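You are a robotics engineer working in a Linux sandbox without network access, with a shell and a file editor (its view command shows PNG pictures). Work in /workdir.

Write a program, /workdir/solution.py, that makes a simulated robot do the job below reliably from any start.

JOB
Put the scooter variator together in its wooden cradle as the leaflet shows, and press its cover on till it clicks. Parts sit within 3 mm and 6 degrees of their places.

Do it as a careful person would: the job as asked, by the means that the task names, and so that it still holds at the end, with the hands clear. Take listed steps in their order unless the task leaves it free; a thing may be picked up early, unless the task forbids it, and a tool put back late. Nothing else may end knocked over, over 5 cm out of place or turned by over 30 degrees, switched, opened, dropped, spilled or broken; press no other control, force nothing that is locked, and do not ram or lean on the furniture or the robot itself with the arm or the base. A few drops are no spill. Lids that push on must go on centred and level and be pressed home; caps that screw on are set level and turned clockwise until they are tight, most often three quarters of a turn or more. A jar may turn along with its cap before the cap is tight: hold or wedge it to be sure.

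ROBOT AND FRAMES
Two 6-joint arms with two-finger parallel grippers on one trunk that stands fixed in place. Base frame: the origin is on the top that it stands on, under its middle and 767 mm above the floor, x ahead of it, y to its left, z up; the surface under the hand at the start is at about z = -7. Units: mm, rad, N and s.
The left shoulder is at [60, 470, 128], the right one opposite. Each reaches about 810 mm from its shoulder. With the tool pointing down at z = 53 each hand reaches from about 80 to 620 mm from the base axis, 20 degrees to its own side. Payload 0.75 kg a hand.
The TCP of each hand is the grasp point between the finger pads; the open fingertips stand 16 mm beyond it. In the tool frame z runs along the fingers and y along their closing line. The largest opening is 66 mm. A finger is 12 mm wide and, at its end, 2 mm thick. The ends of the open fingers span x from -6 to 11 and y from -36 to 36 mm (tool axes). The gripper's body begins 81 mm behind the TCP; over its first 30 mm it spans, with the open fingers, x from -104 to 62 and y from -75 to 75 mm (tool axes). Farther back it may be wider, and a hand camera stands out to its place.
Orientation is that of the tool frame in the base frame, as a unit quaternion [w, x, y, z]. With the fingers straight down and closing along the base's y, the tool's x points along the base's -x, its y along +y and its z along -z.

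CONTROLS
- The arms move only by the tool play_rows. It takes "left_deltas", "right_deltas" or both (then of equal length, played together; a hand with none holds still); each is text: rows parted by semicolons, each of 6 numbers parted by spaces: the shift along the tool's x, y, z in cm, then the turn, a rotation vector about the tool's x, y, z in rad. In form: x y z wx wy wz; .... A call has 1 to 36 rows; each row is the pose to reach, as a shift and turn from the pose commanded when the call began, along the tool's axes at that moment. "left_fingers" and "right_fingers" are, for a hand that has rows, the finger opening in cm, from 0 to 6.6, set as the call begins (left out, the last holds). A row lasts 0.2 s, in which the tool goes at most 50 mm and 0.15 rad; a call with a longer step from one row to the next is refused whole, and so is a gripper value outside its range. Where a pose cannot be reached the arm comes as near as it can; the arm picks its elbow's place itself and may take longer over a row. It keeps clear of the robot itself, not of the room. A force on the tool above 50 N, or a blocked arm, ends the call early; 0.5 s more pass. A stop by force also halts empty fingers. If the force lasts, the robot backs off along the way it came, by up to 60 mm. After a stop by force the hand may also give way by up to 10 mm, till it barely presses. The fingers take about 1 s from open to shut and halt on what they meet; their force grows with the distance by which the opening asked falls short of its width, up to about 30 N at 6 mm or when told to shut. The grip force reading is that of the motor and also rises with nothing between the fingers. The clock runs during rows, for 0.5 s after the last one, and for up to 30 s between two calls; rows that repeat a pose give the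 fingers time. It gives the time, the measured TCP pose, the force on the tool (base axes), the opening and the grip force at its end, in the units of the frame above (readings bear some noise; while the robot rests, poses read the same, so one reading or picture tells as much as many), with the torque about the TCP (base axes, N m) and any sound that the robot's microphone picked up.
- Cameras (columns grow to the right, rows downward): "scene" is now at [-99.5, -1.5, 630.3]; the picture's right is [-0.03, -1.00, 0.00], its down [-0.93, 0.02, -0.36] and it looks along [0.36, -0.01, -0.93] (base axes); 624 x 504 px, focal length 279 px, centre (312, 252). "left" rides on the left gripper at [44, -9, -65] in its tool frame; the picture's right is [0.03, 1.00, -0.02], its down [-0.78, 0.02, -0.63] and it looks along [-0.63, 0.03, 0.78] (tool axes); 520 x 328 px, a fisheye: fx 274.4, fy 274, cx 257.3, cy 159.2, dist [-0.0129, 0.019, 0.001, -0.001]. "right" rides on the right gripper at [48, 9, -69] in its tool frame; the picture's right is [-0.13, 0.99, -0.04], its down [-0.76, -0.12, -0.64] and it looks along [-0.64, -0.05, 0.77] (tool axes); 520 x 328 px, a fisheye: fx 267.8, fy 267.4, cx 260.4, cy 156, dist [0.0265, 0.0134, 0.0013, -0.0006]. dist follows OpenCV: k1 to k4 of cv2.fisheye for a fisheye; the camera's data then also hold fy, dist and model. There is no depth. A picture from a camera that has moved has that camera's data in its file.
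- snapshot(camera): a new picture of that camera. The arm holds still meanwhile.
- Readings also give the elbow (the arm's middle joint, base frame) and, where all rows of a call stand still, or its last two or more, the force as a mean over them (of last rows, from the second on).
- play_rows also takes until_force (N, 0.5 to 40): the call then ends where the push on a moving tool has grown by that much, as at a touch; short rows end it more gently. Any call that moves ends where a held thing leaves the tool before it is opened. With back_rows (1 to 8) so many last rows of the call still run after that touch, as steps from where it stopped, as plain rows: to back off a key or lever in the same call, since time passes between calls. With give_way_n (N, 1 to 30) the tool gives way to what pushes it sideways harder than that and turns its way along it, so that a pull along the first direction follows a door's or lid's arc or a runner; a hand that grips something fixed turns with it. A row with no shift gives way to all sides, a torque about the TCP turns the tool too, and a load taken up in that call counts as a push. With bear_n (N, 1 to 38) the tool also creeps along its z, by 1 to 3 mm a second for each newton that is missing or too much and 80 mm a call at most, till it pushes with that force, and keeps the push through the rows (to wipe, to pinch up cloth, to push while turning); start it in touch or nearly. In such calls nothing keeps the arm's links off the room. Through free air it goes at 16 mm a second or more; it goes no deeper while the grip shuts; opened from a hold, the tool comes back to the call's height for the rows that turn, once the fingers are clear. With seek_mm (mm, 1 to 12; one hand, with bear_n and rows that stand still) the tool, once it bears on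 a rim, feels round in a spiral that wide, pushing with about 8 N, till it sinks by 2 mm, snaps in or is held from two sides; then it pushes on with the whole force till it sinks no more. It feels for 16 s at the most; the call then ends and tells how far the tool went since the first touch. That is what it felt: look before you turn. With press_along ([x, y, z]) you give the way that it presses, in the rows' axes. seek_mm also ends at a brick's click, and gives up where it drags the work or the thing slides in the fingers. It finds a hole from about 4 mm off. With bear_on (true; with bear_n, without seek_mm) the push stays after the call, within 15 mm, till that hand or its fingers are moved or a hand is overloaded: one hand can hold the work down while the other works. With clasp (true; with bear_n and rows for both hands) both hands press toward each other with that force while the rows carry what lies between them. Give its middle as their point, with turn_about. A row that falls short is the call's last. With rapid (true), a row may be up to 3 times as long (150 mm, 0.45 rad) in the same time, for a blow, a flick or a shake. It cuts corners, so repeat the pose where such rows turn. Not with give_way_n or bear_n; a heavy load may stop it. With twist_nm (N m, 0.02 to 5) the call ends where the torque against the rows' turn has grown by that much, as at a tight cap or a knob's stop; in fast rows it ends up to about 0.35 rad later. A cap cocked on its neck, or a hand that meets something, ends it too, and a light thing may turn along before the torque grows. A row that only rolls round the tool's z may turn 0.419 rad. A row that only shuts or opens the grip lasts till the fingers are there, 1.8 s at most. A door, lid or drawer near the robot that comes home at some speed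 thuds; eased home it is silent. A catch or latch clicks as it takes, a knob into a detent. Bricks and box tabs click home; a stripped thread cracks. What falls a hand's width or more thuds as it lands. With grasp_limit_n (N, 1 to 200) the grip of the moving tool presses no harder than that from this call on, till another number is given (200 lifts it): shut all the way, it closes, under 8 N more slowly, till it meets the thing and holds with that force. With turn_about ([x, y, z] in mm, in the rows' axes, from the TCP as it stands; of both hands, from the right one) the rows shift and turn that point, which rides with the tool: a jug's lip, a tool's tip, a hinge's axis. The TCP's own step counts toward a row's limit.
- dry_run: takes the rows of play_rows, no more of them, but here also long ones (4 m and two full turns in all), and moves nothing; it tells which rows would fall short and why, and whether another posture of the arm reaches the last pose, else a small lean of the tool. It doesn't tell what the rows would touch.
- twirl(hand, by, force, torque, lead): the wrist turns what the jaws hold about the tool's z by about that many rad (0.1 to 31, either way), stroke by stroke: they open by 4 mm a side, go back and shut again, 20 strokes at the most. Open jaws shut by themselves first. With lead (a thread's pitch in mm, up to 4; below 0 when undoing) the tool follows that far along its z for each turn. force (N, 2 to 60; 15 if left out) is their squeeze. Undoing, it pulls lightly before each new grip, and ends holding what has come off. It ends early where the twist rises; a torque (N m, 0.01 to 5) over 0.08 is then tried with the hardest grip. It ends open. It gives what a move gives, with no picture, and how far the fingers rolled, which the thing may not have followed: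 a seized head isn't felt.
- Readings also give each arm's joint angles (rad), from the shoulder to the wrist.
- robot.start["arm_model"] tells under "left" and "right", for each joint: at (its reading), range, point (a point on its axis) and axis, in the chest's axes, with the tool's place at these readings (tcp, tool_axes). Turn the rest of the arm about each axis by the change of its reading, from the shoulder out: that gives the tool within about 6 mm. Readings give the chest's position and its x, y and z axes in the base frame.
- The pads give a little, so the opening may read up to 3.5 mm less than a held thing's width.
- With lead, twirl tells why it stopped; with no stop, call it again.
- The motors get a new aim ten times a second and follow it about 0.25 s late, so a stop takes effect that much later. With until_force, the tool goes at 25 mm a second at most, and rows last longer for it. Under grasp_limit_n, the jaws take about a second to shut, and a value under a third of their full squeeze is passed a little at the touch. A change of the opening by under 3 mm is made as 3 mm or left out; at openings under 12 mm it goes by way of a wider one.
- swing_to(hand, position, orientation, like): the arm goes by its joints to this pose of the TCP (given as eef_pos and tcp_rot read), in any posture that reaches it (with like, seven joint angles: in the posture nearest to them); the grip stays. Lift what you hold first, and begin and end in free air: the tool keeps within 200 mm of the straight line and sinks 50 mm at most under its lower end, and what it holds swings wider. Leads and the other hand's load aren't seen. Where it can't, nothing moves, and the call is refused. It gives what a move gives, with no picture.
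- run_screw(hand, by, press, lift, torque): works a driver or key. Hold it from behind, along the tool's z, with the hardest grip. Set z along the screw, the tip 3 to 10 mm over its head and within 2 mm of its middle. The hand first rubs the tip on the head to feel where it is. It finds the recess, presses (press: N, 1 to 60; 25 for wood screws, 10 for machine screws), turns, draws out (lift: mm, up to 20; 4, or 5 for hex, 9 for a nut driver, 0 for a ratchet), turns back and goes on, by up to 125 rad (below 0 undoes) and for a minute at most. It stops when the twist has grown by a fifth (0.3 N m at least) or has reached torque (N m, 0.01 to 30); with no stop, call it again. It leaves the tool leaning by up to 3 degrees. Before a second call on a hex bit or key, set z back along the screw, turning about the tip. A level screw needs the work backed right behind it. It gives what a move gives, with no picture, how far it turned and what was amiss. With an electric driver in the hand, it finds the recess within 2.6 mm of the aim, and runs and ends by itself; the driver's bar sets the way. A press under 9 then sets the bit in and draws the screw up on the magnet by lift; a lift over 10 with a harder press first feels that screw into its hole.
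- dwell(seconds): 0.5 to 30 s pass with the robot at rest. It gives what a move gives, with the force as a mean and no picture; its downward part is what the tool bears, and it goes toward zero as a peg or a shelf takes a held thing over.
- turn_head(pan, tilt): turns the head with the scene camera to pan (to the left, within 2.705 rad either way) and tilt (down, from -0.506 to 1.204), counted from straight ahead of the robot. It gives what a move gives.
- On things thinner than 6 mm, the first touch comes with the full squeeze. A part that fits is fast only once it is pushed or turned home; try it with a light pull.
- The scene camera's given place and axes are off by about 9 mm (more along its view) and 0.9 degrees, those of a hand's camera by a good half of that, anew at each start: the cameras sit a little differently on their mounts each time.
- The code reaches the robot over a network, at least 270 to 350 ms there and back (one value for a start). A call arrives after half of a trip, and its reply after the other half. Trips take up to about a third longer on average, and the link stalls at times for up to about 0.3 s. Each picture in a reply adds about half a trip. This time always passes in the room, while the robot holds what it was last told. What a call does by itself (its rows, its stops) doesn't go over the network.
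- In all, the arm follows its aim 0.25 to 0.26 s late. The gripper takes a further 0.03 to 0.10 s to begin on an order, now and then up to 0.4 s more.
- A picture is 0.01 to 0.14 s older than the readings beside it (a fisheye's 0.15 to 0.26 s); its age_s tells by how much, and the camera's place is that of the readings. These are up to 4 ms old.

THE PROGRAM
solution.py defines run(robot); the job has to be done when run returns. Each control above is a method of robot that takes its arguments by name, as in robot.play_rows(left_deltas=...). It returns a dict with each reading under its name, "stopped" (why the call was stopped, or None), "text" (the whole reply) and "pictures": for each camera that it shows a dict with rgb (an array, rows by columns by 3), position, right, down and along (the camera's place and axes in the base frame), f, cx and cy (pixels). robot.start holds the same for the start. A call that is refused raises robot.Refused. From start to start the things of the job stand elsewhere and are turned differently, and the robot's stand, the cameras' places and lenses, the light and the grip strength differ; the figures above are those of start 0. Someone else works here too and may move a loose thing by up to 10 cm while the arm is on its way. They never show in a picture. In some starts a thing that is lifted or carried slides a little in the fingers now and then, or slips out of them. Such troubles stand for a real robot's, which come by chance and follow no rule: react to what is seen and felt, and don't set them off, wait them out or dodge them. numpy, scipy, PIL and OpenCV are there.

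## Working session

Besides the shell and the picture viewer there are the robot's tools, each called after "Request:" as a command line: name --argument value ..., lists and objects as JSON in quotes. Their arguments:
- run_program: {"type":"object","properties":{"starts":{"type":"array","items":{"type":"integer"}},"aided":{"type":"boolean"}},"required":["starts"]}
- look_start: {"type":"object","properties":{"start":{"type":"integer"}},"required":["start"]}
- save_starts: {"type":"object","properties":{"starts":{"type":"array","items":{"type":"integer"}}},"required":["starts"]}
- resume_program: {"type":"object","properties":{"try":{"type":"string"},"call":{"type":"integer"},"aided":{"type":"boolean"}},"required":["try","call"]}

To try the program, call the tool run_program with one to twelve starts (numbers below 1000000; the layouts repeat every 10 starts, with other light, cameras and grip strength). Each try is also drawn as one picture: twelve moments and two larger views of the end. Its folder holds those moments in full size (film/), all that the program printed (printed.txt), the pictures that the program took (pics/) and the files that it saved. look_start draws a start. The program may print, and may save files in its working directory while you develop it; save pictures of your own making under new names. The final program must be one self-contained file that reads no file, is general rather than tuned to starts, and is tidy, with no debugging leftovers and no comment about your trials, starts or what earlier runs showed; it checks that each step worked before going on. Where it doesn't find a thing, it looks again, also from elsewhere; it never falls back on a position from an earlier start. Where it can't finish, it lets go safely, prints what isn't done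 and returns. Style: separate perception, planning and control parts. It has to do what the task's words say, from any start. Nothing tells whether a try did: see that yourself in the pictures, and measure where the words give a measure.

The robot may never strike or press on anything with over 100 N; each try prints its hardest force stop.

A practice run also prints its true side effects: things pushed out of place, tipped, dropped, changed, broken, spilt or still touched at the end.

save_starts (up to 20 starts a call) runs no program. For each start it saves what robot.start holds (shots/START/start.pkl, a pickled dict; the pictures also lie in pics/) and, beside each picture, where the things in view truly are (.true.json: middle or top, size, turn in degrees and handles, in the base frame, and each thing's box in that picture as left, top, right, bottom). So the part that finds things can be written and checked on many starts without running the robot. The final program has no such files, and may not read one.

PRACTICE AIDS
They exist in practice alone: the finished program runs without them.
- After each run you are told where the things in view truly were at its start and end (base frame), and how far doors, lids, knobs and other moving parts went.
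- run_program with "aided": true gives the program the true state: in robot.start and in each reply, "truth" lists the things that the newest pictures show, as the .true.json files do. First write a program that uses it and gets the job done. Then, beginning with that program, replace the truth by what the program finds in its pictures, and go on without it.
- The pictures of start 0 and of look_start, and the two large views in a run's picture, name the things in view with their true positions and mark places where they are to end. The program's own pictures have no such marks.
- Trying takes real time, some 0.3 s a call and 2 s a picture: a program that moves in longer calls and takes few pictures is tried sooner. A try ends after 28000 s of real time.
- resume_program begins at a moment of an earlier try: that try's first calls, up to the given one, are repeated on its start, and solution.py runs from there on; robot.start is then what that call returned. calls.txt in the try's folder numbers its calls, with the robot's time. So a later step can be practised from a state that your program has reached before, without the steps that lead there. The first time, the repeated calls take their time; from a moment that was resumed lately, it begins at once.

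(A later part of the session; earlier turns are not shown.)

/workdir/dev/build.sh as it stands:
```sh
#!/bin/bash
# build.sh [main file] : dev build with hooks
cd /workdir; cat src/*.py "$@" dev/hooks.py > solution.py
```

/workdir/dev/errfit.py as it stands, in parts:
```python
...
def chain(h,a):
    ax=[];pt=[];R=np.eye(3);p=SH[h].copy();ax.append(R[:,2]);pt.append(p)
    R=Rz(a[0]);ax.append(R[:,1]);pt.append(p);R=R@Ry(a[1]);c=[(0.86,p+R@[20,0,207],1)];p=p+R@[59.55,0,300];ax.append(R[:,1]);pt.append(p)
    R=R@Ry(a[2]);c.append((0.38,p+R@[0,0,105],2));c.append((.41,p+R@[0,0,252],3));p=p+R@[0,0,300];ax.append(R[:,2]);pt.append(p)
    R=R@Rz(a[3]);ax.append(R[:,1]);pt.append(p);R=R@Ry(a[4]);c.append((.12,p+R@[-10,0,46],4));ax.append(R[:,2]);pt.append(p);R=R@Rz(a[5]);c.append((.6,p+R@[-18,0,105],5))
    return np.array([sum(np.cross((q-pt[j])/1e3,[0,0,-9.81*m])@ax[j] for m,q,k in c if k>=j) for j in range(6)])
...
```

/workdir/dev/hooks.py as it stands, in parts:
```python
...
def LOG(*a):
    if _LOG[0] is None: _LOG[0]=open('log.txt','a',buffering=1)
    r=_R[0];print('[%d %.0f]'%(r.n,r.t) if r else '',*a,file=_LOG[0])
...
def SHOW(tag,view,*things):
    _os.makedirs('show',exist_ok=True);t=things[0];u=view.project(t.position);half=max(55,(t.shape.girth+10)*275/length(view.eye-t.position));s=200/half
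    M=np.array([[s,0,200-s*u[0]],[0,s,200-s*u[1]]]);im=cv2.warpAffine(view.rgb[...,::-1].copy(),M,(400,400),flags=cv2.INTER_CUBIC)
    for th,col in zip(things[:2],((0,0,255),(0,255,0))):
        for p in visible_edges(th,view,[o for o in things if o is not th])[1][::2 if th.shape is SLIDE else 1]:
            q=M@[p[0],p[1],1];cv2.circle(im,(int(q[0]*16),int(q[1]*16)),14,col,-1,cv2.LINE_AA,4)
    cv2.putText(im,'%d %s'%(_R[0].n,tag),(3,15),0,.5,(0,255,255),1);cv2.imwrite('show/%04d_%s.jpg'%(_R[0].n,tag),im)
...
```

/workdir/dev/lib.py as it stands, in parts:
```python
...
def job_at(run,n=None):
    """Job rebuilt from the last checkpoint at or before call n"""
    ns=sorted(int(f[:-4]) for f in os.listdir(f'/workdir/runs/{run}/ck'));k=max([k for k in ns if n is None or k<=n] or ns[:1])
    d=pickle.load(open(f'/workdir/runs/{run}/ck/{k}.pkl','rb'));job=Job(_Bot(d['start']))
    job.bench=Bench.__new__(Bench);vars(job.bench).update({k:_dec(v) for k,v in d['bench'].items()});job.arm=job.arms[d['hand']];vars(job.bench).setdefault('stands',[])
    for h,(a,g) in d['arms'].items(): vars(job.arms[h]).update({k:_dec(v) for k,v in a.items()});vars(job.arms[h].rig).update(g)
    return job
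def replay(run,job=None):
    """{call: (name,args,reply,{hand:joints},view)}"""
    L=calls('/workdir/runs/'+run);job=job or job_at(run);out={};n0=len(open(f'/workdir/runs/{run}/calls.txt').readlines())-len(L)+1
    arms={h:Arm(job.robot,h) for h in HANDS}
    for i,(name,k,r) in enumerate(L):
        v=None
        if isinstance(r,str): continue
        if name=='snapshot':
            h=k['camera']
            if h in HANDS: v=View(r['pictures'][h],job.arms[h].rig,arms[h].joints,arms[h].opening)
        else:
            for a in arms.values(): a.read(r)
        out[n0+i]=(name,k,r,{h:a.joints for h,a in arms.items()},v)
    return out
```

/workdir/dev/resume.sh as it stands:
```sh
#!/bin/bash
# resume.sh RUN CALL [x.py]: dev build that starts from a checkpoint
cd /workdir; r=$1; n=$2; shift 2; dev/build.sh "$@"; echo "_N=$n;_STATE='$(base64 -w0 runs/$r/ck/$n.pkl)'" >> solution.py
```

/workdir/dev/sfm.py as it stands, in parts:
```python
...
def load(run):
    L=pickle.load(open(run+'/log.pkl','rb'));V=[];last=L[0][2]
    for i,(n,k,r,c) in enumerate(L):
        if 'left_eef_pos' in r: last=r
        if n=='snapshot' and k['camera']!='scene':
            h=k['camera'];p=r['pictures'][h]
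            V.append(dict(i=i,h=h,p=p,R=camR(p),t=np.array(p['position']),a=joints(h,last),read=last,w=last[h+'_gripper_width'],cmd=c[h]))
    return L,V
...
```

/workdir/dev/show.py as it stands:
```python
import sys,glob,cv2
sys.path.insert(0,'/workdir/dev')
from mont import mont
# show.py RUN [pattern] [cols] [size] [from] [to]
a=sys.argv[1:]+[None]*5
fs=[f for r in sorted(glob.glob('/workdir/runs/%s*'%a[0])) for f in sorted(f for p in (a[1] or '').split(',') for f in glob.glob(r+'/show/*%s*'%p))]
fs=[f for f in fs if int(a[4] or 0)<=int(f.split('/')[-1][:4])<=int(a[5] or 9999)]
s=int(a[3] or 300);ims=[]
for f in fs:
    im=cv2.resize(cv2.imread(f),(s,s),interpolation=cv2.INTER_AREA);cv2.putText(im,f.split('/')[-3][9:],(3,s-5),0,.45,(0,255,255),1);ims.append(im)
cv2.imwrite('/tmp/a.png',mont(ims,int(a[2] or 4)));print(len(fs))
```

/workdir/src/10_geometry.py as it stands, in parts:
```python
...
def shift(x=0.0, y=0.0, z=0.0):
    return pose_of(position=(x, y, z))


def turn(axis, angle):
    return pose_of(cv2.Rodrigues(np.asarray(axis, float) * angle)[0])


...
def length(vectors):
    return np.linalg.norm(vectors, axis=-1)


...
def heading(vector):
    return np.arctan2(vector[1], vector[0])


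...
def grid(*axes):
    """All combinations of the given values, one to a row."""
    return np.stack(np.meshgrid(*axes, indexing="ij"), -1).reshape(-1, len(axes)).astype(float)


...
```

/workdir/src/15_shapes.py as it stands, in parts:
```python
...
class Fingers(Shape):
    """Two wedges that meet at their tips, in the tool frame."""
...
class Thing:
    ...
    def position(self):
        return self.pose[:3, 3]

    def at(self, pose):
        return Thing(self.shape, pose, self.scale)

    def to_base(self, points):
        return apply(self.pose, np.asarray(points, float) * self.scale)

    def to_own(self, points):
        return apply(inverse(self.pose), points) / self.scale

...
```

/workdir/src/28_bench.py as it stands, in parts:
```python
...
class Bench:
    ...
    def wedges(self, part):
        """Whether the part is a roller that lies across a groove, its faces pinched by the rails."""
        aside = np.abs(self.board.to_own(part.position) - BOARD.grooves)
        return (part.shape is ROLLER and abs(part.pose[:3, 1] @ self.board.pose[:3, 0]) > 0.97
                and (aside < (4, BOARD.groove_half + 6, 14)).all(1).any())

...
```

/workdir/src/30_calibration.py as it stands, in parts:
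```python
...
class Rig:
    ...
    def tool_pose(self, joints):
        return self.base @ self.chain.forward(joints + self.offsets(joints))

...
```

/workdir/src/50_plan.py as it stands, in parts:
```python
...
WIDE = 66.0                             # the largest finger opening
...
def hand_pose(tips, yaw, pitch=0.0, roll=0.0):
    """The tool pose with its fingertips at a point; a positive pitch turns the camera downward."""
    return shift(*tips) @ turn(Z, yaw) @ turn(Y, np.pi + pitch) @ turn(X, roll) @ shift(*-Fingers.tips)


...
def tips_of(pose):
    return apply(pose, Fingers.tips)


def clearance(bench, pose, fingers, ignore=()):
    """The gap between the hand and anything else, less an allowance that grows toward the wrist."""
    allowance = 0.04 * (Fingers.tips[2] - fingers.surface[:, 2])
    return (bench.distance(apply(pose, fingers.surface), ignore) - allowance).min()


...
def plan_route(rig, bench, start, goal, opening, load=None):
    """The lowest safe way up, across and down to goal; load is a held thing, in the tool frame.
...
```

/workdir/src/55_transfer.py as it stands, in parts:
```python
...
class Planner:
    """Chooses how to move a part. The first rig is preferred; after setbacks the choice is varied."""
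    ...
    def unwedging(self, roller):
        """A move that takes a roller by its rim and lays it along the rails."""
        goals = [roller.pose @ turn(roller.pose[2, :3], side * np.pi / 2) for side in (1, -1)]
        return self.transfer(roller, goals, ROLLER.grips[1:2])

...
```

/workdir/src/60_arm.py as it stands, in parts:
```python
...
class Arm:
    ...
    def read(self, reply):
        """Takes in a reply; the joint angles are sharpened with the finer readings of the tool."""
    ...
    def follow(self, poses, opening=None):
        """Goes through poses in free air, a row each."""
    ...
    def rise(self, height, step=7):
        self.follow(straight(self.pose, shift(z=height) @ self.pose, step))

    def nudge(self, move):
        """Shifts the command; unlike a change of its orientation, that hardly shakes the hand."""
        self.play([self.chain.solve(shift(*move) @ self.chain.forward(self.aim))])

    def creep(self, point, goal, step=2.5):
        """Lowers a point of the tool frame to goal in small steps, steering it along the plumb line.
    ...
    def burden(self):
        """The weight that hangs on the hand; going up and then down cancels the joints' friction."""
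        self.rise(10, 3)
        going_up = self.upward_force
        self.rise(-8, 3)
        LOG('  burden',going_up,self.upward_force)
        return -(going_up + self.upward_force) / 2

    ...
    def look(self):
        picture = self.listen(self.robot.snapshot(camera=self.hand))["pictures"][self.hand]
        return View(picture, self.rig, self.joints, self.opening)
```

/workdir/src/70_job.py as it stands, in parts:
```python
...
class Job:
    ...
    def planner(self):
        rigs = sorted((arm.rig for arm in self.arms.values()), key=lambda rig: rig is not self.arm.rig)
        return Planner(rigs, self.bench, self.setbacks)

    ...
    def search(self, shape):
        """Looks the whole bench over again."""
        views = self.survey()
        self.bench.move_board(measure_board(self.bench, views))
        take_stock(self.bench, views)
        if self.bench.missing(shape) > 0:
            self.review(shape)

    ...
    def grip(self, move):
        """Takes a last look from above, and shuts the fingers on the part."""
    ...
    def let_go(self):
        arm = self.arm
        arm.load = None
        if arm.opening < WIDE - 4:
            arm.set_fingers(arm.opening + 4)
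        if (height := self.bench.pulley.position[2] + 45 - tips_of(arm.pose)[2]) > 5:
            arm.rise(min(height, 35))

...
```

```bash
cd /workdir; cp -r src /tmp/src_023; cat > dev/sum.sh <<'E'
#!/bin/bash
# sum.sh RUNPREFIX : notable events per try
cd /workdir; for d in runs/$1*; do echo "== $d $(grep prepared $d/log.txt|cut -d' ' -f3-) $(tail -1 $d/log.txt)"; python3 - $d/log.txt <<'P'
import sys,re
last=None;seen={};prev=''
for l in open(sys.argv[1]):
    l=l.rstrip();k=None
    if re.search('SETB|REFU|Trace|Error|looked round|stray|slipped|!!',l): k=l
    if 'snap' in l: k=l[:12]+' snap after '+prev.split(']')[-2][-22:]
    m=re.search(r'down left (\S+)',l)
    if m and float(m[1])>1: k=l
    m=re.search(r'held \[([^]]*)\] \[([^]]*)\] (\S+)',l)
    if m and (max(abs(float(x)) for x in m[1].split())>0.8 or max(abs(float(x)) for x in m[2].split())>3 or float(m[3])<.45): k=l
    if 'seen' in l and 'False' in l: k=l
    if 'burden' in l: k=l
    if k:
        key=re.sub(r'[-\d. ]+','',k);seen[key]=seen.get(key,0)+1
        if seen[key]<4: print(k[:150])
    prev=l
P
done
E
chmod +x dev/sum.sh; dev/sum.sh 023
```

```text
== runs/023_start71 prepared 11 scale 0.997 [531 920] end; cpu 60
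[328 589]   held [-0.46  0.03  0.06] [-0.38  3.55 -0.31] 0.53 pulley [ 0.08 -0.35] -0.04 0.82
[517 894] !! snap after  [-3.4, -6.3, 24.4
== runs/023_start72 prepared 11 scale 1.007 [519 901] end; cpu 59
[69 161] SETBACK the roller is no longer where it was
[83 191]   looked round; missing 0
[507 877] !! snap after  [-0.2, -0.8, 11.2
== runs/023_start73 prepared 10 scale 1.045 [1154 2364] end; cpu 315
[479 866]     seen r 37.78 a 0.9 z 8.80 yaw -178.6 tilt 1.8 0.48 False
[543 1004]     seen r 37.42 a 119.6 z 8.31 yaw -238.8 tilt 29.4 0.58 False
[557 1035]   held [ 0.27 -0.31  0.14] [-0.24 -1.84  0.72] 0.23 pulley [0.09 0.02] -0.58 0.71
[557 1035] SETBACK the slide piece has shifted in the fingers
[572 1063]     seen r 39.50 a -5.0 z 15.13 yaw -143.1 tilt 70.4 0.41 False
[579 1094]   looked round; missing 1
[633 1199]   down left 13.8 r 37.00 a 120.6 z 16.61 yaw -236.9 tilt 0.4
[789 1522] !! play_rows None ["left hand out of reach, approached as far as the arm can: row 1 (row 1: the arm would meet the robot's body; short by 4
[790 1523] SETBACK the left arm stopped: a pose was out of reach
[804 1560]   looked round; missing 0
[814 1587] !! play_rows None ["left hand out of reach, approached as far as the arm can: row 2 (row 2: the arm would meet the robot's body; short by 3
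[815 1588] SETBACK the left arm stopped: a pose was out of reach
[829 1626]   looked round; missing 0
[839 1653] !! play_rows None ["left hand out of reach, approached as far as the arm can: row 3 (row 3: the arm would meet the robot's body; short by 4
[840 1654] SETBACK the left arm stopped: a pose was out of reach
[937 1899]   held [1.71 0.07 0.61] [-0.56 10.33 -0.14] 0.72 pulley [0.1  0.42] 0.01 0.69
== runs/023_start74 prepared 11 scale 1.021 [607 1064] end; cpu 74
[248 439]   burden -4.3 3.7
[322 568] !! play_rows stopped in row 6 (right hand): the held thing left the tool; the commanded pose is now the measured one ['stopped in row 6 (rig
[323 569] SETBACK the right arm stopped: stopped in row 6 (right hand): the held thing left the tool; the commanded pose is now the measured one
[337 594]   looked round; missing 0
[380 673] SETBACK the slide piece is no longer where it was
[394 710]   looked round; missing 0
[595 1041] ! snap after  [1.0, -1.8, 5.0
== runs/023_start75 prepared 11 scale 1.029 [540 911] end; cpu 56
[251 430]   burden -4.5 3.4
[405 694]   held [ 0.54 -0.1   0.24] [-0.56  3.16 -0.39] 0.58 pulley [ 0.21 -0.23] -0.60 0.80
[528 887] !! snap after  [-0.5, 0.0, 5.9
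== runs/023_start76 prepared 11 scale 1.017 [586 930] end; cpu 61
[79 170]   held [0.44 0.04 0.81] [-0.49 -0.07  0.31] 0.84 pulley [ 0.4  -0.49] 0.08 0.85
[247 426]   burden -5.8 3.2
[491 798]     seen r 0.54 a -27.9 z -1.98 yaw -0.0 tilt 2.0 0.61 False
[504 816]   held [ 0.53 -0.99  0.16] [ 2.43  0.89 -0.06] 0.81 pulley [0.01 0.04] -0.00 0.01
[528 846]     seen r 0.63 a -142.8 z -1.98 yaw -0.1 tilt 4.2 0.80 False
[576 910] !! snap after 2.11  0.   -0.11 -0.15
== runs/023_start77 prepared 11 scale 1.017 [559 1628] end; cpu 6128
[210 374] !! play_rows stopped in row 19 (left hand): the held thing left the tool; the commanded pose is now the measured one ['stopped in row 19 (le
[211 375] SETBACK the left arm stopped: stopped in row 19 (left hand): the held thing left the tool; the commanded pose is now the measured one
[219 393]     seen r 24.07 a -29.5 z -6.88 yaw 62.5 tilt -13.6 0.53 False
[219 393] SETBACK no hand can take hold of a roller
[226 436]     seen r 22.20 a 87.2 z 2.04 yaw -176.6 tilt -24.0 0.51 False
[235 449] SETBACK the fingers missed the roller
[243 466]     seen r 24.51 a -89.7 z -6.26 yaw 0.2 tilt -15.6 0.51 False
[243 466] SETBACK no hand can take hold of a roller
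[250 509] SETBACK no hand can take hold of a roller
[354 1075] SETBACK the fingers missed the roller
[380 1128] !! play_rows stopped in row 3 (left hand): the held thing left the tool; the commanded pose is now the measured one ['stopped in row 3 (lef
[381 1129] SETBACK the left arm stopped: stopped in row 3 (left hand): the held thing left the tool; the commanded pose is now the measured one
[395 1162]   looked round; missing 1
[406 1180] !! play_rows stopped in row 19 (left hand): the held thing left the tool; the commanded pose is now the measured one ['stopped in row 19 (l
[407 1181] SETBACK the left arm stopped: stopped in row 19 (left hand): the held thing left the tool; the commanded pose is now the measured one
[421 1217]   looked round; missing 0
[431 1234] SETBACK the fingers missed the roller
[445 1265]   looked round; missing 1
== runs/023_start78 prepared 11 scale 1.010 [529 905] end; cpu 58
[246 435]   burden -5.2 3.3
[515 877] !! snap after  [0.5, -0.2, 16.6
== runs/023_start79 prepared 11 scale 1.027 [514 906] end; cpu 56
[501 878] !! snap after  [0.3, -1.1, 18.7
== runs/023_start80 prepared 11 scale 1.000 [607 989] end; cpu 63
[592 959] !! snap after  [-1.3, -5.1, 21.7
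```

```bash
cd /workdir
grep -v -E "cand|creep|True|CHECKP|track" runs/023_start77/log.txt | cut -c1-210 | sed -n '1,75p'
```

```text
[60 110] prepared 11 scale 1.017
[60 110] insert roller [-92.25 244.74   9.62] left yaw -34 pitch -0 room 0.64 -> yaw -83 pitch -11 room 0.68 w 13.8/22.8
[68 154]   hover [-0.14 -0.17  0.19  0.    0.   -0.66] 0.95
[75 163]   grip -0.7 [ 0.72 -0.3   0.54  0.15  0.16  0.65]
[78 168]   held [-0.31  0.07  0.33] [0.02 0.   0.07] 0.93 pulley [ 0.1 -0.1] 0.04 0.87
[89 181]   down left -0.7 r 24.87 a -149.9 z -6.75 yaw 30.2 tilt -0.2
[98 196]   review 1 truth (r25.2 a-30 z-8 y-29 t90) pyaw -83.0
[98 196] insert roller [ 94.22 239.49   9.99] left yaw -248 pitch 16 room 0.47 -> yaw -203 pitch -8 room 0.63 w 13.8/22.8
[101 209]   hover [ 0.06 -0.18  0.16 -0.    0.02  1.09] 0.94
[109 219]   grip -0.7 [-0.48  0.16  0.05 -0.01  0.43  0.24]
[113 232]   held [-0.21  0.04  0.09] [ 0.15 -0.01 -0.37] 0.92 pulley [ 0.17 -0.02] -0.10 0.78
[124 245]   down left -0.1 r 25.26 a 89.6 z -6.15 yaw 89.6 tilt 0.2
[133 261]   review 2 truth (r25.1 a-150 z-8 y-150 t90) (r25.2 a-30 z-8 y-29 t90) pyaw -83.0
[133 261] insert roller [-57.63 114.5    9.42] left yaw 5 pitch 0 room 0.74 -> yaw 37 pitch -12 room 0.62 w 13.8/22.8
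[135 265]   hover [-0.46 -0.1   0.18  0.   -0.   -0.1 ] 0.94
[143 275]   grip -0.7 [-0.   -1.25  0.25  0.39  0.24  0.45]
[146 279]   held [ 0.11 -0.11  0.11] [ 0.04  0.02 -0.44] 0.92 pulley [-0.78  0.88] -0.03 0.76
[157 292]   down left -0.1 r 24.68 a -27.5 z -6.17 yaw -210.5 tilt 0.5
[166 307]   review 3 truth (r24.2 a-151 z-8 y-150 t90) (r25.0 a90 z-8 y91 t90) (r24.3 a-28 z-8 y-30 t90) pyaw -83.0
[166 307] insert roller [ -0.19 114.67   9.59] left yaw 3 pitch 0 room 0.80 -> yaw -23 pitch -12 room 0.67 w 13.8/22.8
[168 311]   hover [-0.07  0.06  0.16  0.   -0.01  0.94] 0.93
[176 321]   grip -0.7 [ 0.28  0.5   0.81  0.34 -0.02  0.21]
[179 325]   held [ 0.16 -0.12 -0.04] [ 0.02 -0.   -0.45] 0.91 pulley [ 0.24 -0.18] -0.01 0.78
[190 338]   down left 0.1 r 24.65 a -90.0 z -5.99 yaw 89.5 tilt 0.0
[199 353]   review 4 truth (r23.8 a-149 z-8 y-150 t90) (r24.4 a88 z-8 y91 t90) (r25.3 a-28 z-8 y-30 t90) (r25.1 a30 z-8 y30 t90) pyaw -83.0
[199 353] unwedge [ -0.31 162.89  10.29] left yaw 7 pitch 0 room 0.71 -> yaw -83 pitch 0 room 0.71 w 17.6/26.6
[201 359]   hover [ 0.05  0.02 -0.04  0.    0.05 -2.41] 0.80
[209 369]   grip -1.1 [0.82 0.58 1.51 0.13 0.31 0.21]
[210 374] !! play_rows stopped in row 19 (left hand): the held thing left the tool; the commanded pose is now the measured one ['stopped in row 19 (left hand): the held thing left the tool; the commanded pose i
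[211 375] SETBACK the left arm stopped: stopped in row 19 (left hand): the held thing left the tool; the commanded pose is now the measured one
[219 393]     seen r 24.07 a -29.5 z -6.88 yaw 62.5 tilt -13.6 0.53 False
[219 393]   review 4 truth (r25.1 a-151 z-8 y-150 t90) (r25.0 a89 z-8 y90 t90) (r25.3 a-29 z-8 y-33 t90) (r24.7 a31 z-8 y29 t90) pyaw -82.0
[219 393] SETBACK no hand can take hold of a roller
[226 436]     seen r 22.20 a 87.2 z 2.04 yaw -176.6 tilt -24.0 0.51 False
[226 436]   review 4 truth (r25.1 a-151 z-8 y-150 t90) (r25.0 a89 z-8 y90 t90) (r25.3 a-29 z-8 y-33 t90) (r24.7 a31 z-8 y29 t90) pyaw -82.0
[226 436] insert roller [-19.24  12.76  34.  ] left yaw 71 pitch 7 room 0.54 -> yaw 38 pitch 11 room 0.65 w 13.8/17.8
[228 441]   hover [ 0.3  -0.36  2.35  3.06  1.37 -0.15] 0.66
[235 449]   grip -13.8 [-0.44 -0.2   0.26  0.44  0.22  0.41]
[235 449] SETBACK the fingers missed the roller
[243 466]     seen r 24.51 a -89.7 z -6.26 yaw 0.2 tilt -15.6 0.51 False
[243 466]   review 4 truth (r25.1 a-151 z-8 y-150 t90) (r25.0 a89 z-8 y90 t90) (r25.3 a-29 z-8 y-33 t90) (r24.7 a31 z-8 y29 t90) pyaw -82.0
[243 466] SETBACK no hand can take hold of a roller
[250 509]     seen r 25.04 a -30.4 z -5.98 yaw 60.0 tilt -20.4 0.63 False
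[250 509]   review 4 truth (r25.1 a-151 z-8 y-150 t90) (r25.0 a89 z-8 y90 t90) (r25.3 a-29 z-8 y-33 t90) (r24.7 a31 z-8 y29 t90) pyaw -82.0
[250 509] SETBACK no hand can take hold of a roller
[257 553]     seen r 25.39 a -150.0 z -5.66 yaw -59.7 tilt -21.7 0.58 False
[257 553]   review 4 truth (r25.1 a-151 z-8 y-150 t90) (r25.0 a89 z-8 y90 t90) (r25.3 a-29 z-8 y-33 t90) (r24.7 a31 z-8 y29 t90) pyaw -82.0
[257 553] SETBACK no hand can take hold of a roller
[264 597]     seen r 24.56 a -30.4 z -6.56 yaw 58.0 tilt -26.4 0.60 False
[264 597]   review 4 truth (r25.1 a-151 z-8 y-150 t90) (r25.0 a89 z-8 y90 t90) (r25.3 a-29 z-8 y-33 t90) (r24.7 a31 z-8 y29 t90) pyaw -82.0
[264 597] SETBACK no hand can take hold of a roller
[271 640]     seen r 24.85 a -30.1 z -5.84 yaw 60.7 tilt -20.7 0.63 False
[271 640]   review 4 truth (r25.1 a-151 z-8 y-150 t90) (r25.0 a89 z-8 y90 t90) (r25.3 a-29 z-8 y-33 t90) (r24.7 a31 z-8 y29 t90) pyaw -82.0
[271 640] SETBACK no hand can take hold of a roller
[278 684]     seen r 25.32 a 90.8 z -5.94 yaw -173.1 tilt 1.8 0.52 False
[278 684]   review 4 truth (r25.1 a-151 z-8 y-150 t90) (r25.0 a89 z-8 y90 t90) (r25.3 a-29 z-8 y-33 t90) (r24.7 a31 z-8 y29 t90) pyaw -82.0
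[278 684] SETBACK no hand can take hold of a roller
[285 728]     seen r 23.48 a -30.1 z -6.20 yaw 57.1 tilt -19.3 0.61 False
[285 728]   review 4 truth (r25.1 a-151 z-8 y-150 t90) (r25.0 a89 z-8 y90 t90) (r25.3 a-29 z-8 y-33 t90) (r24.7 a31 z-8 y29 t90) pyaw -82.0
[285 728] SETBACK no hand can take hold of a roller
[292 771]     seen r 24.91 a -30.3 z -6.10 yaw 61.5 tilt -19.7 0.64 False
[292 771]   review 4 truth (r25.1 a-151 z-8 y-150 t90) (r25.0 a89 z-8 y90 t90) (r25.3 a-29 z-8 y-33 t90) (r24.7 a31 z-8 y29 t90) pyaw -82.0
[292 771] SETBACK no hand can take hold of a roller
[299 815]     seen r 24.80 a -150.0 z -5.56 yaw -59.8 tilt -18.0 0.62 False
[299 815]   review 4 truth (r25.1 a-151 z-8 y-150 t90) (r25.0 a89 z-8 y90 t90) (r25.3 a-29 z-8 y-33 t90) (r24.7 a31 z-8 y29 t90) pyaw -82.0
[299 815] SETBACK no hand can take hold of a roller
[306 859]     seen r 23.29 a -30.5 z -5.44 yaw 59.0 tilt -16.0 0.59 False
[306 859]   review 4 truth (r25.1 a-151 z-8 y-150 t90) (r25.0 a89 z-8 y90 t90) (r25.3 a-29 z-8 y-33 t90) (r24.7 a31 z-8 y29 t90) pyaw -82.0
[306 859] SETBACK no hand can take hold of a roller
[313 902]     seen r 25.06 a -30.3 z -6.15 yaw 61.1 tilt -20.6 0.60 False
[313 902]   review 4 truth (r25.1 a-151 z-8 y-150 t90) (r25.0 a89 z-8 y90 t90) (r25.3 a-29 z-8 y-33 t90) (r24.7 a31 z-8 y29 t90) pyaw -82.0
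[313 902] SETBACK no hand can take hold of a roller
[320 943]     seen r 24.74 a -30.2 z -5.96 yaw 58.6 tilt -19.3 0.63 False
[320 943]   review 4 truth (r25.1 a-151 z-8 y-150 t90) (r25.0 a89 z-8 y90 t90) (r25.3 a-29 z-8 y-33 t90) (r24.7 a31 z-8 y29 t90) pyaw -82.0
[320 943] SETBACK no hand can take hold of a roller
```

```bash
cd /workdir && python dev/show.py 023_start77 "" 5 300 180 260
```

```text
9
```

View /tmp/a.png

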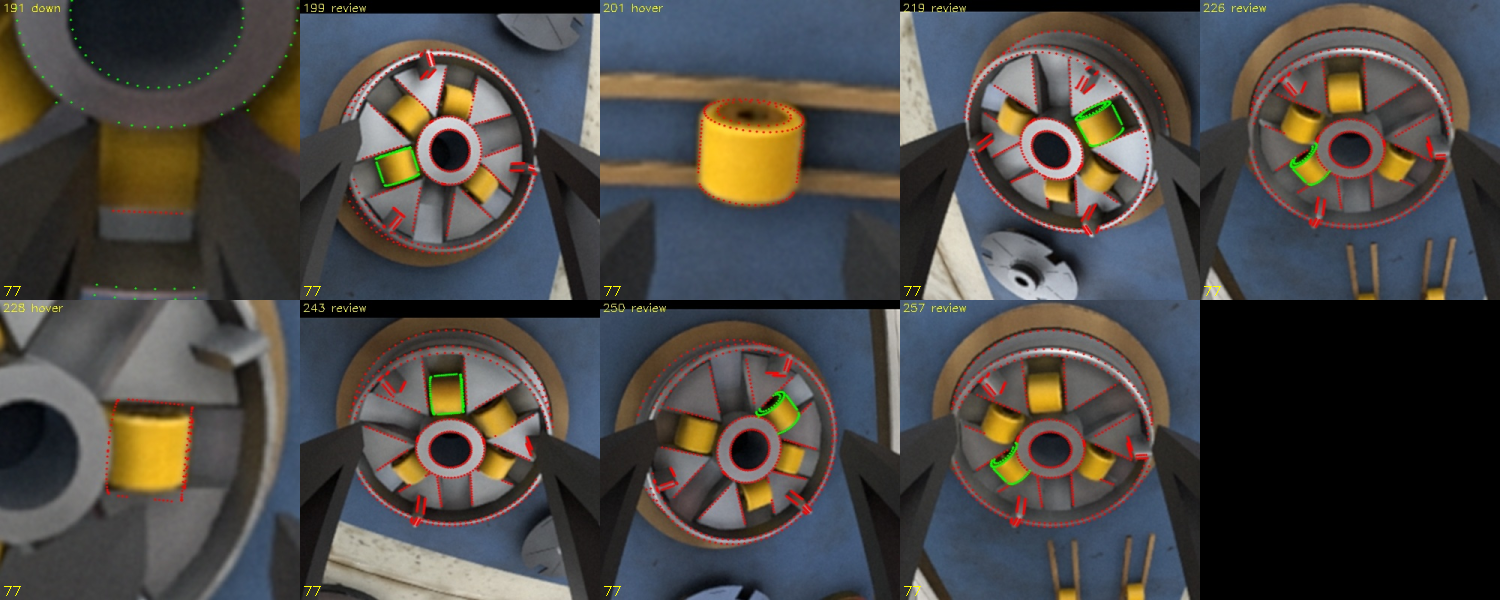

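```bash
cd /workdir
awk -F'[][ ]' '$2>=340' runs/023_start77/log.txt | grep -v -E "cand|creep|seen|CHECKP|track|review" | cut -c1-170 | head -70; for s in 74 75 76 78; do grep -A22 unwedge runs/023_start$s/log.txt | grep -E "unwedge|grip|burden"; done;  grep -A22 unwedge runs/021_start65/log.txt | grep -E "unwedge|grip|burden"
```

```text
[343 1062]   hover [-1.01  3.55 -0.65  3.4   0.99 -0.09] 0.46
[354 1075]   grip -13.8 [-0.16 -0.25  0.02  1.09  0.49 -0.47]
[354 1075] SETBACK the fingers missed the roller
[362 1092] insert roller [ 21.97 -11.77  25.26] left yaw -204 pitch 16 room 0.68 -> yaw 38 pitch 10 room 0.65 w 13.8/17.8
[371 1116]   hover [ 0.05 -0.24  0.77  0.16  0.02  0.  ] 0.91
[379 1126]   grip -1.0 [-0.39  0.16 -0.19 -0.02  0.19  0.23]
[380 1128] !! play_rows stopped in row 3 (left hand): the held thing left the tool; the commanded pose is now the measured one ['stopped in row 3 (left hand): the held th
[381 1129] SETBACK the left arm stopped: stopped in row 3 (left hand): the held thing left the tool; the commanded pose is now the measured one
[395 1162]   looked round; missing 1
[395 1162] unwedge [-57.84 162.7    9.92] left yaw 7 pitch 0 room 0.68 -> yaw -83 pitch -0 room 0.68 w 17.6/26.6
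[397 1166]   hover [ 0.29 -0.28 -0.01  0.   -0.01 -0.22] 0.80
[405 1175]   grip -1.3 [0.36 0.15 0.08 0.   0.19 0.02]
[406 1180] !! play_rows stopped in row 19 (left hand): the held thing left the tool; the commanded pose is now the measured one ['stopped in row 19 (left hand): the held 
[407 1181] SETBACK the left arm stopped: stopped in row 19 (left hand): the held thing left the tool; the commanded pose is now the measured one
[421 1217]   looked round; missing 0
[421 1217] insert roller [ 21.3  -11.54  34.31] left yaw -199 pitch 16 room 0.64 -> yaw 41 pitch 10 room 0.67 w 13.8/22.8
[423 1224]   hover [ 0.03 -0.21 -1.2  -1.26 -0.23 -0.01] 0.84
[431 1234]   grip -13.8 [-0.93 -0.59  2.11  0.15 -0.26 -0.28]
[431 1234] SETBACK the fingers missed the roller
[445 1265]   looked round; missing 1
[445 1265] unwedge [ -0.56 162.61   9.66] left yaw -175 pitch 0 room 0.70 -> yaw -85 pitch -0 room 0.70 w 17.6/26.6
[448 1275]   hover [-0.17  0.17  0.02  0.   -0.03  4.38] 0.77
[456 1285]   grip -1.1 [-0.8  -0.05  1.17 -0.   -0.07  0.24]
[457 1290] !! play_rows stopped in row 20 (left hand): the held thing left the tool; the commanded pose is now the measured one ['stopped in row 20 (left hand): the held 
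[458 1291] SETBACK the left arm stopped: stopped in row 20 (left hand): the held thing left the tool; the commanded pose is now the measured one
[466 1304] insert roller [ 22.71 -11.99  24.97] left yaw -197 pitch 0 room 0.64 -> yaw -138 pitch -6 room 0.66 w 13.8/17.8
[468 1310]   hover [-0.01  0.72 -0.22  0.32  0.02  0.  ] 0.89
[477 1321]   grip -0.7 [-0.46 -0.34  1.62  0.15  0.36  0.27]
[480 1326]   held [-0.07 -0.04  0.35] [-0.03  0.01 -0.59] 0.92 pulley [ 0.31 -0.12] -0.22 0.88
[492 1339]   down left -0.8 r 24.17 a 149.1 z -6.87 yaw -30.6 tilt 0.1
[501 1353] SETBACK no hand can take hold of a roller
[508 1396] SETBACK no hand can take hold of a roller
[521 1455]   looked round; missing 1
[521 1455] SETBACK no hand can take hold of a roller
[527 1496] insert roller [-23.07 -13.39  27.33] left yaw -48 pitch -8 room 0.68 -> yaw -199 pitch 10 room 0.70 w 13.8/17.8
[529 1506]   hover [ 0.15 -0.55  2.21 -0.23 -0.04  0.  ] 0.52
[537 1516]   grip -13.8 [-0.81 -0.11 -1.89 -0.21 -0.32  0.33]
[537 1516] SETBACK the fingers missed the roller
[551 1548]   looked round; missing 1
[551 1548] SETBACK no hand can take hold of a roller
[557 1589] SETBACK no hand can take hold of a roller
[559 1628] end; cpu 6128
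[232 402] unwedge [ -0.23 162.36   9.89] left yaw 5 pitch 0 room 0.64 -> yaw -85 pitch 0 room 0.64 w 17.7/26.7
[242 418]   grip -0.9 [ 0.09  0.31  0.28  0.08 -0.08  0.1 ]
[248 439]   burden -4.3 3.7
[235 394] unwedge [ -0.41 115.18   9.54] left yaw -1 pitch 0 room 0.76 -> yaw 89 pitch 0 room 0.62 w 17.8/26.8
[245 409]   grip -1.3 [ 0.92  0.27  1.75  0.22  0.18 -0.2 ]
[251 430]   burden -4.5 3.4
[232 386] unwedge [-57.69 114.61   9.53] left yaw 5 pitch 0 room 0.62 -> yaw -85 pitch 0 room 0.62 w 17.6/26.6
[241 404]   grip -1.2 [-0.17  0.02  0.18  0.05 -0.01 -0.15]
[247 426]   burden -5.8 3.2
[231 400] unwedge [-57.77 161.87   9.67] left yaw 8 pitch -0 room 0.64 -> yaw -82 pitch -0 room 0.65 w 17.5/26.5
[240 413]   grip -1.2 [ 0.22 -0.07  0.41  0.09  0.05  0.01]
[246 435]   burden -5.2 3.3
[231 374] unwedge [ -0.25 114.78   9.89] left yaw 1 pitch -0 room 0.77 -> yaw -89 pitch -0 room 0.77 w 17.8/26.8
[241 389]   grip -1.3 [0.84 0.2  0.31 0.27 0.03 0.04]
[247 410]   burden -5.3 3.1
```

```bash
cd /workdir && cat > /tmp/t.py <<'E'
from lib import *
for run,rng in (('023_start77',[*range(206,213),*range(377,382),*range(403,408)]),('023_start74',range(240,249)),('023_start75',range(243,252)),('023_start76',range(240,248)),('023_start78',range(239,247))):
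    job=job_at(run,rng[0]);R=replay(run,job);rig=job.arms['left'].rig;print(run)
    for n in rng:
        name,k,r,J,v=R[n]
        if name=='snapshot':continue
        p=rig.tool_pose(J['left']);print(n,name,k.get('left_deltas','').count(';')+1,job.bench.board.to_own(tips_of(p)),r['left_wrist_force'],r['left_gripper_width'],r['left_finger_force'],'roll %.2f'%p[2,1])
E
export OMP_NUM_THREADS=1 OPENBLAS_NUM_THREADS=1; PYTHONPATH=dev python /tmp/t.py
```

```text
Traceback (most recent call last):
  File "/tmp/t.py", line 1, in <module>
    from lib import *
  File "/workdir/dev/lib.py", line 3, in <module>
    for _f in sorted(glob.glob('/workdir/src/*.py')): exec(compile(open(_f).read(),_f,'exec'))
                                                      ~~~~^^^^^^^^^^^^^^^^^^^^^^^^^^^^^^^^^^^^
  File "/workdir/src/00_head.py", line 14, in <module>
    import cv2
ModuleNotFoundError: No module named 'cv2'
```

```bash
cd /workdir && cat > dev/py <<'E'
#!/bin/bash
cd /workdir; export OMP_NUM_THREADS=1 OPENBLAS_NUM_THREADS=1 PYTHONPATH=/workdir/dev:$PYTHONPATH; exec python "$@"
E
chmod +x dev/py; dev/py /tmp/t.py
```

```text
023_start77
206 play_rows 1 [ -0.61 162.88  12.98] [0.6, -0.2, 2.8] 26.9 0.0 roll -0.00
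207 play_rows 1 [ -0.79 163.3    9.38] [-0.1, -0.7, 3.2] 26.9 0.0 roll -0.00
208 play_rows 1 [ -0.88 163.54   7.09] [-0.4, -0.9, 2.2] 26.9 0.1 roll -0.00
209 play_rows 1 [ -1.19 163.52   5.82] [-0.7, 1.2, 1.6] 16.5 33.1 roll -0.00
210 play_rows 25 [ -2.35 162.99  17.25] [2.8, -5.6, 4.9] 0.0 26.1 roll 0.40
211 swing_to 1 [ -2.31 162.88  17.09] [0.3, 0.5, 6.8] 0.0 26.1 roll 0.40
212 play_rows 1 [ -2.22 163.06  16.84] [1.7, -1.0, 5.0] 4.1 0.7 roll 0.41
377 play_rows 1 [18.28 -8.16 31.49] [0.6, -1.3, 3.1] 18.0 0.1 roll -0.11
378 play_rows 1 [18.13 -7.79 29.95] [0.3, -1.4, 2.7] 18.0 0.1 roll -0.11
379 play_rows 1 [18.28 -7.97 29.56] [0.1, -3.2, 4.7] 12.8 33.1 roll -0.11
380 play_rows 4 [16.66 -7.36 49.04] [-1.9, 4.2, -1.6] 0.0 26.0 roll -0.11
381 swing_to 1 [16.29 -6.78 45.99] [0.4, -0.5, 2.5] 0.0 26.1 roll -0.11
403 play_rows 1 [-59.95 165.74   7.96] [-0.3, -0.2, 2.7] 26.5 0.1 roll -0.00
404 play_rows 1 [-59.91 165.48   7.23] [-0.7, -0.2, 2.7] 26.5 0.1 roll -0.00
405 play_rows 1 [-60.16 165.74   6.87] [1.2, -0.9, 8.1] 16.3 32.8 roll -0.00
406 play_rows 25 [-61.29 165.2   17.12] [2.3, -3.6, 4.0] 0.0 25.2 roll 0.42
407 swing_to 1 [-61.26 164.9   16.99] [-0.4, 0.8, 6.6] 0.0 25.9 roll 0.42
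023_start74
240 play_rows 1 [  0.35 162.5    8.87] [0.7, -1.2, 3.6] 26.7 0.1 roll -0.00
241 play_rows 1 [  0.68 162.38   7.43] [0.6, -1.3, 4.4] 26.7 0.0 roll -0.00
242 play_rows 1 [ -0.1 163.    6.7] [2.4, -3.1, 7.2] 16.8 28.1 roll -0.00
243 play_rows 25 [  0.93 162.51  13.88] [4.0, -6.6, -1.9] 16.5 28.0 roll -0.00
244 play_rows 25 [  0.6  162.54  13.79] [5.3, -6.0, -1.9] 16.5 28.5 roll -0.08
245 play_rows 24 [  0.27 162.39  12.72] [3.0, -5.8, -1.6] 16.5 28.1 roll -0.00
247 play_rows 5 [  1.4  160.34  24.2 ] [0.1, -0.4, -4.3] 16.5 27.3 roll -0.01
248 play_rows 4 [  1.35 160.93  15.33] [0.6, -0.3, 3.7] 16.5 28.1 roll -0.01
023_start75
243 play_rows 1 [  0.47 115.3    8.8 ] [1.8, 0.1, 3.0] 27.0 0.0 roll -0.01
244 play_rows 1 [ -0.65 116.03   6.31] [1.3, -0.7, 2.4] 27.0 0.0 roll -0.01
245 play_rows 1 [ -1.01 115.83   4.96] [-1.0, 2.5, 2.0] 16.5 33.1 roll -0.00
246 play_rows 25 [ -0.43 115.68  11.1 ] [5.3, -6.3, -1.5] 16.5 33.3 roll -0.00
247 play_rows 25 [ -0.81 116.1   11.91] [4.5, -5.5, -2.2] 16.5 32.8 roll -0.08
248 play_rows 24 [ -1.18 115.34  11.51] [5.3, -6.7, -2.2] 16.5 33.4 roll -0.00
250 play_rows 5 [ -1.14 115.71  21.49] [0.1, -0.1, -4.5] 16.5 33.2 roll -0.00
251 play_rows 4 [ -1.59 115.85  13.19] [0.5, -0.7, 3.4] 16.5 33.0 roll 0.00
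023_start76
240 play_rows 1 [-57.34 114.72   6.66] [0.6, -0.1, 3.3] 27.0 0.0 roll -0.00
241 play_rows 1 [-57.24 114.7    6.38] [1.0, -2.1, 5.8] 16.4 29.9 roll -0.00
242 play_rows 25 [-56.89 114.31  12.67] [3.1, -5.5, -2.5] 16.4 29.7 roll -0.00
243 play_rows 25 [-57.22 114.53  13.79] [2.1, -5.7, -2.3] 16.4 30.0 roll -0.08
244 play_rows 24 [-57.68 113.97  13.6 ] [2.6, -7.1, -2.0] 16.4 30.2 roll 0.00
246 play_rows 5 [-57.18 113.21  24.01] [0.6, 0.2, -5.8] 16.4 29.9 roll -0.00
247 play_rows 4 [-57.82 113.3   16.65] [0.5, 0.1, 3.2] 16.4 29.8 roll -0.00
023_start78
239 play_rows 1 [-57.74 162.45   6.7 ] [1.6, -0.8, 4.2] 25.9 0.0 roll -0.00
240 play_rows 1 [-57.67 162.16   6.27] [0.7, -1.2, 7.8] 16.3 33.2 roll -0.00
241 play_rows 25 [-56.94 163.42  11.5 ] [4.5, -9.6, -9.1] 16.3 32.9 roll -0.00
242 play_rows 25 [-57.22 162.3   15.83] [3.0, -7.6, -1.5] 16.3 33.2 roll -0.09
243 play_rows 24 [-57.65 162.26  15.08] [3.2, -6.1, -2.1] 16.3 32.9 roll -0.01
245 play_rows 5 [-56.99 160.98  26.62] [-0.3, 0.3, -5.2] 16.3 33.0 roll -0.02
246 play_rows 4 [-57.48 161.81  16.99] [0.0, -1.4, 3.3] 16.3 33.4 roll -0.01
```

```bash
cd /workdir && cat > dev/x5.py <<'E'

def _rep(job,tag):
    arm=job.arm;r=arm.reply;v=arm.look();T=_R[0].truth
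    ro=[t['centre'] for t in T if ('roller' in t['name'] or 'slide' in t['name']) and 150<t['centre'][1]<260]
    LOG(tag,job.bench.board.to_own(tips_of(arm.pose)),'roll %.2f'%arm.pose[2,1],r['left_wrist_force'],r['left_torque'],arm.opening,ro)
    SHOW(tag,v,arm.load.at(arm.pose@arm.load.pose))
def _rolled(pose,roller,angle,drive):
    axis=roller.pose[:3,1]
    return shift(*roller.position+drive*angle*np.cross(axis,Z))@turn(axis,angle)@shift(*-roller.position)@pose
def _wl(self,move):
    self.grip(move);arm=self.arm;base=arm.pose;_rep(self,'start');a0=0
    for lift,drive,angles in ((0,6,(.3,-.3,.3,0)),(0,16,(-.3,.3,-.3,0)),(3,16,(.3,-.3,.3,-.3,.3,-.3,0)),(6,16,(.3,-.3,.3,-.3,0))):
        pose=shift(z=lift)@base;roller=arm.load.at(pose@arm.load.pose)
        for a in angles:
            arm.follow([_rolled(pose,roller,x,drive) for x in np.linspace(a0,a,int(abs(a-a0)/.06)+1)[1:]]);a0=a
            _rep(self,'l%d_d%d_%.1f'%(lift,drive,a))
    arm.burden()
def _asm(self):
    part=min([p for p in self.bench.loose if self.bench.wedges(p)],key=lambda p:-p.position[0])
    try: _wl(self,self.planner.unwedging(part))
    except Setback as e: LOG('SETBACK',e)
    self.let_go()
Job.assemble=_asm
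E
dev/resume.sh 023_start77 199 dev/x5.py
```

```text
(no output)
```

Request:
resume_program --try "023_start77" --call 199 --aided true

```text
start 77: the program ran to its end; ended at 414 s after 38 calls; force stops 0; side effects: none; picture: runs/024_start77/film.png
truly, at the start (base frame, mm): yellow roller middle [203.0, 176.0, 13.0], turned 96.0 degrees; yellow roller middle [347.0, 271.0, 13.0], turned 113.0 degrees; yellow roller middle [209.0, 127.0, 13.0], turned -175.0 degrees; yellow roller middle [158.0, 254.0, 13.0], turned 146.0 degrees; yellow roller middle [261.0, 183.0, 13.0], turned 98.0 degrees; yellow roller middle [267.0, 134.0, 13.0], turned 4.0 degrees; ramp plate middle [252.0, -115.0, 20.0], turned -98.0 degrees; slide piece middle [363.0, 322.0, 0.0], turned -46.0 degrees; slide piece middle [233.0, 239.0, 12.0], turned 162.0 degrees; slide piece middle [197.0, 223.0, 12.0], turned -173.0 degrees; variator cover middle [355.0, -181.0, 19.0], turned -77.0 degrees; variator pulley middle [281.0, 19.0, 26.0], turned -83.0 degrees; blue parts board middle [281.0, 19.0, 6.0], turned -83.0 degrees; variator leaflet middle [508.0, 39.0, 125.0], turned -82.0 degrees; rag middle [306.0, -417.0, 11.0], its own corners [[300.0, -406.0, 3.0], [334.0, -428.0, -6.0], [463.0, -383.0, -6.0], [233.0, -344.0, -1.0]], 45% lying open
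truly, at the end (base frame, mm): yellow roller middle [203.0, 176.0, 13.0], turned 97.0 degrees; yellow roller middle [257.0, 30.0, 27.0], turned 157.0 degrees; yellow roller middle [300.0, 35.0, 27.0], turned 38.0 degrees; yellow roller middle [284.0, -5.0, 27.0], turned -82.0 degrees; yellow roller middle [261.0, 182.0, 13.0], turned 97.0 degrees; ramp plate middle [252.0, -115.0, 20.0], turned -98.0 degrees; slide piece middle [233.0, 239.0, 12.0], turned 162.0 degrees; slide piece middle [197.0, 224.0, 12.0], turned -173.0 degrees; variator cover middle [355.0, -181.0, 19.0], turned -77.0 degrees; rag middle [306.0, -417.0, 11.0], its own corners [[300.0, -406.0, 3.0], [334.0, -428.0, -6.0], [463.0, -383.0, -6.0], [233.0, -344.0, -1.0]], 45% lying open
The variator is together, and its cover has clicked.
```

```bash
cd /workdir; grep -v creep runs/024_start77/log.txt | cut -c1-230
```

```text
[201 358]   hover [-0.04  0.05 -0.01  0.    0.01 -0.72] 0.78
[209 368]   grip -1.3 [0.11 0.08 1.49 0.1  0.14 0.06]
[210 368] start [ -0.5  162.9    5.87] roll -0.00 [0.8, -0.4, 3.3] [0.13, 0.15, 0.05] 16.3 [[203.0, 176.0, 13.0], [261.0, 183.0, 13.0], [233.0, 239.0, 12.0], [197.0, 223.0, 12.0]]
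[212 371] l0_d6_0.3 [ -0.41 162.55   7.14] roll -0.30 [5.5, -6.2, -3.1] [0.11, 0.15, -0.05] 16.3 [[203.0, 176.0, 13.0], [261.0, 183.0, 13.0], [233.0, 239.0, 12.0], [197.0, 223.0, 12.0]]
[214 375] l0_d6_-0.3 [ -1.2  165.29   4.14] roll 0.30 [-5.1, 7.4, -0.2] [-0.16, 0.04, 0.08] 16.3 [[202.0, 176.0, 13.0], [260.0, 183.0, 13.0], [232.0, 239.0, 12.0], [197.0, 224.0, 12.0]]
[216 378] l0_d6_0.3 [ -0.94 163.16   6.67] roll -0.29 [3.1, -3.7, -0.8] [0.16, 0.06, -0.01] 16.3 [[202.0, 176.0, 13.0], [260.0, 183.0, 13.0], [232.0, 239.0, 12.0], [197.0, 224.0, 12.0]]
[218 381] l0_d6_0.0 [ -1.25 163.72   5.16] roll -0.00 [-3.4, 5.0, -1.1] [-0.17, 0.03, 0.16] 16.3 [[202.0, 176.0, 13.0], [260.0, 183.0, 13.0], [232.0, 239.0, 12.0], [196.0, 224.0, 12.0]]
[220 383] l0_d16_-0.3 [  0.1  163.46   3.85] roll 0.30 [-6.1, 9.1, 0.0] [-0.16, 0.01, 0.03] 16.2 [[204.0, 175.0, 13.0], [261.0, 181.0, 13.0], [234.0, 238.0, 12.0], [198.0, 222.0, 12.0]]
[222 387] l0_d16_0.3 [ -0.02 162.09   7.85] roll -0.30 [6.1, -9.9, -4.7] [0.08, -0.02, -0.02] 16.2 [[204.0, 175.0, 13.0], [261.0, 182.0, 13.0], [233.0, 238.0, 12.0], [198.0, 223.0, 12.0]]
[224 390] l0_d16_-0.3 [ -0.74 163.27   7.69] roll 0.30 [-7.9, 13.3, 4.0] [-0.02, 0.07, 0.07] 16.2 [[203.0, 176.0, 13.0], [261.0, 182.0, 13.0], [233.0, 239.0, 12.0], [197.0, 224.0, 12.0]]
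[226 393] l0_d16_0.0 [ -0.41 162.77   8.1 ] roll -0.01 [2.1, -2.8, 2.5] [0.24, 0.07, 0.01] 16.2 [[203.0, 176.0, 13.0], [261.0, 183.0, 13.0], [233.0, 239.0, 12.0], [197.0, 224.0, 12.0]]
[228 396] l3_d16_0.3 [ -0.41 163.45   9.99] roll -0.30 [5.4, -7.4, -3.2] [0.08, 0.07, 0.06] 15.8 [[203.0, 176.0, 13.0], [261.0, 183.0, 13.0], [233.0, 239.0, 12.0], [197.0, 224.0, 12.0]]
[230 399] l3_d16_-0.3 [ -0.66 161.64  13.79] roll 0.30 [-8.3, 13.1, 14.3] [-0.01, 0.09, 0.02] 12.6 [[203.0, 176.0, 13.0], [261.0, 183.0, 13.0], [233.0, 239.0, 12.0], [197.0, 224.0, 12.0]]
[231 402] !! play_rows stopped in row 6 (left hand): the held thing left the tool; the commanded pose is now the measured one ['stopped in row 6 (left hand): the held thing left the tool; the commanded pose is now the measured one
[232 403] SETBACK the left arm stopped: stopped in row 6 (left hand): the held thing left the tool; the commanded pose is now the measured one
[237 414] end; cpu 1
```

```bash
cd /workdir && python - <<'E'
s=open('dev/x5.py').read()
i=s.index('def _wl')
s=s[:i]+'''def _hold(self):
    b=self.bench;arm=self.arms['right'];pts=b.board.to_base(grid(np.arange(-90,60,10),np.arange(-250,-170,10),[0]))
    opts=[hand_pose(p,heading(p-arm.chain.shoulder)) for p in pts]
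    pose=max(opts,key=lambda p:min(15,clearance(b,shift(z=1)@p,Fingers(0),[b.board]))-0.02*length(b.board.to_own(tips_of(p))-(-30,-250,0)))
    arm.follow(plan_route(arm.rig,b,arm.pose,shift(z=15)@pose,WIDE),0)
    arm.creep(Fingers.tips,tips_of(pose),4)
    for _ in range(12):
        arm.nudge(-5*Z);LOG('hold',b.board.to_own(tips_of(arm.pose)),arm.reply['right_wrist_force'])
        if arm.upward_force>28: break
def _wl(self,move):
    _hold(self)
    self.grip(move);arm=self.arm;base=arm.pose;_rep(self,'start');a0=0;p0=0
    for lift,pre,angles in ((0,10,(.3,-.3)),(0,16,(.3,-.3)),(0,22,(.3,-.3)),(5,20,(.3,-.3,.3,-.3,.3,-.3))):
        pose=shift(z=lift)@base;roller=arm.load.at(pose@arm.load.pose);along=np.cross(roller.pose[:3,1],Z)
        for a in angles:
            p=pre*np.sign(a-a0)
            arm.follow([shift(*along*x)@_rolled(pose,roller,a0,8) for x in np.linspace(p0,p,6)[1:]]);p0=p
            _rep(self,' pre')
            arm.follow([shift(*along*p)@_rolled(pose,roller,x,8) for x in np.linspace(a0,a,int(abs(a-a0)/.06)+1)[1:]]);a0=a
            _rep(self,'l%d_p%d_%.1f'%(lift,pre,a))
    arm.burden()
def _asm(self):
    part=min([p for p in self.bench.loose if self.bench.wedges(p)],key=lambda p:-p.position[0])
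    try: _wl(self,self.planner.unwedging(part))
    except Setback as e: LOG('SETBACK',e)
    self.let_go()
    arm=self.arms['right']
    for _ in range(12):
        if arm.upward_force>6: arm.nudge(6*Z)
    arm.rise(60)
Job.assemble=_asm
'''
s=s.replace("ro=[t['centre']","ro=[t['centre'][1:]").replace(",r['left_torque']","")
open('dev/x5.py','w').write(s)
E
dev/resume.sh 023_start77 199 dev/x5.py
```

```text
(no output)
```

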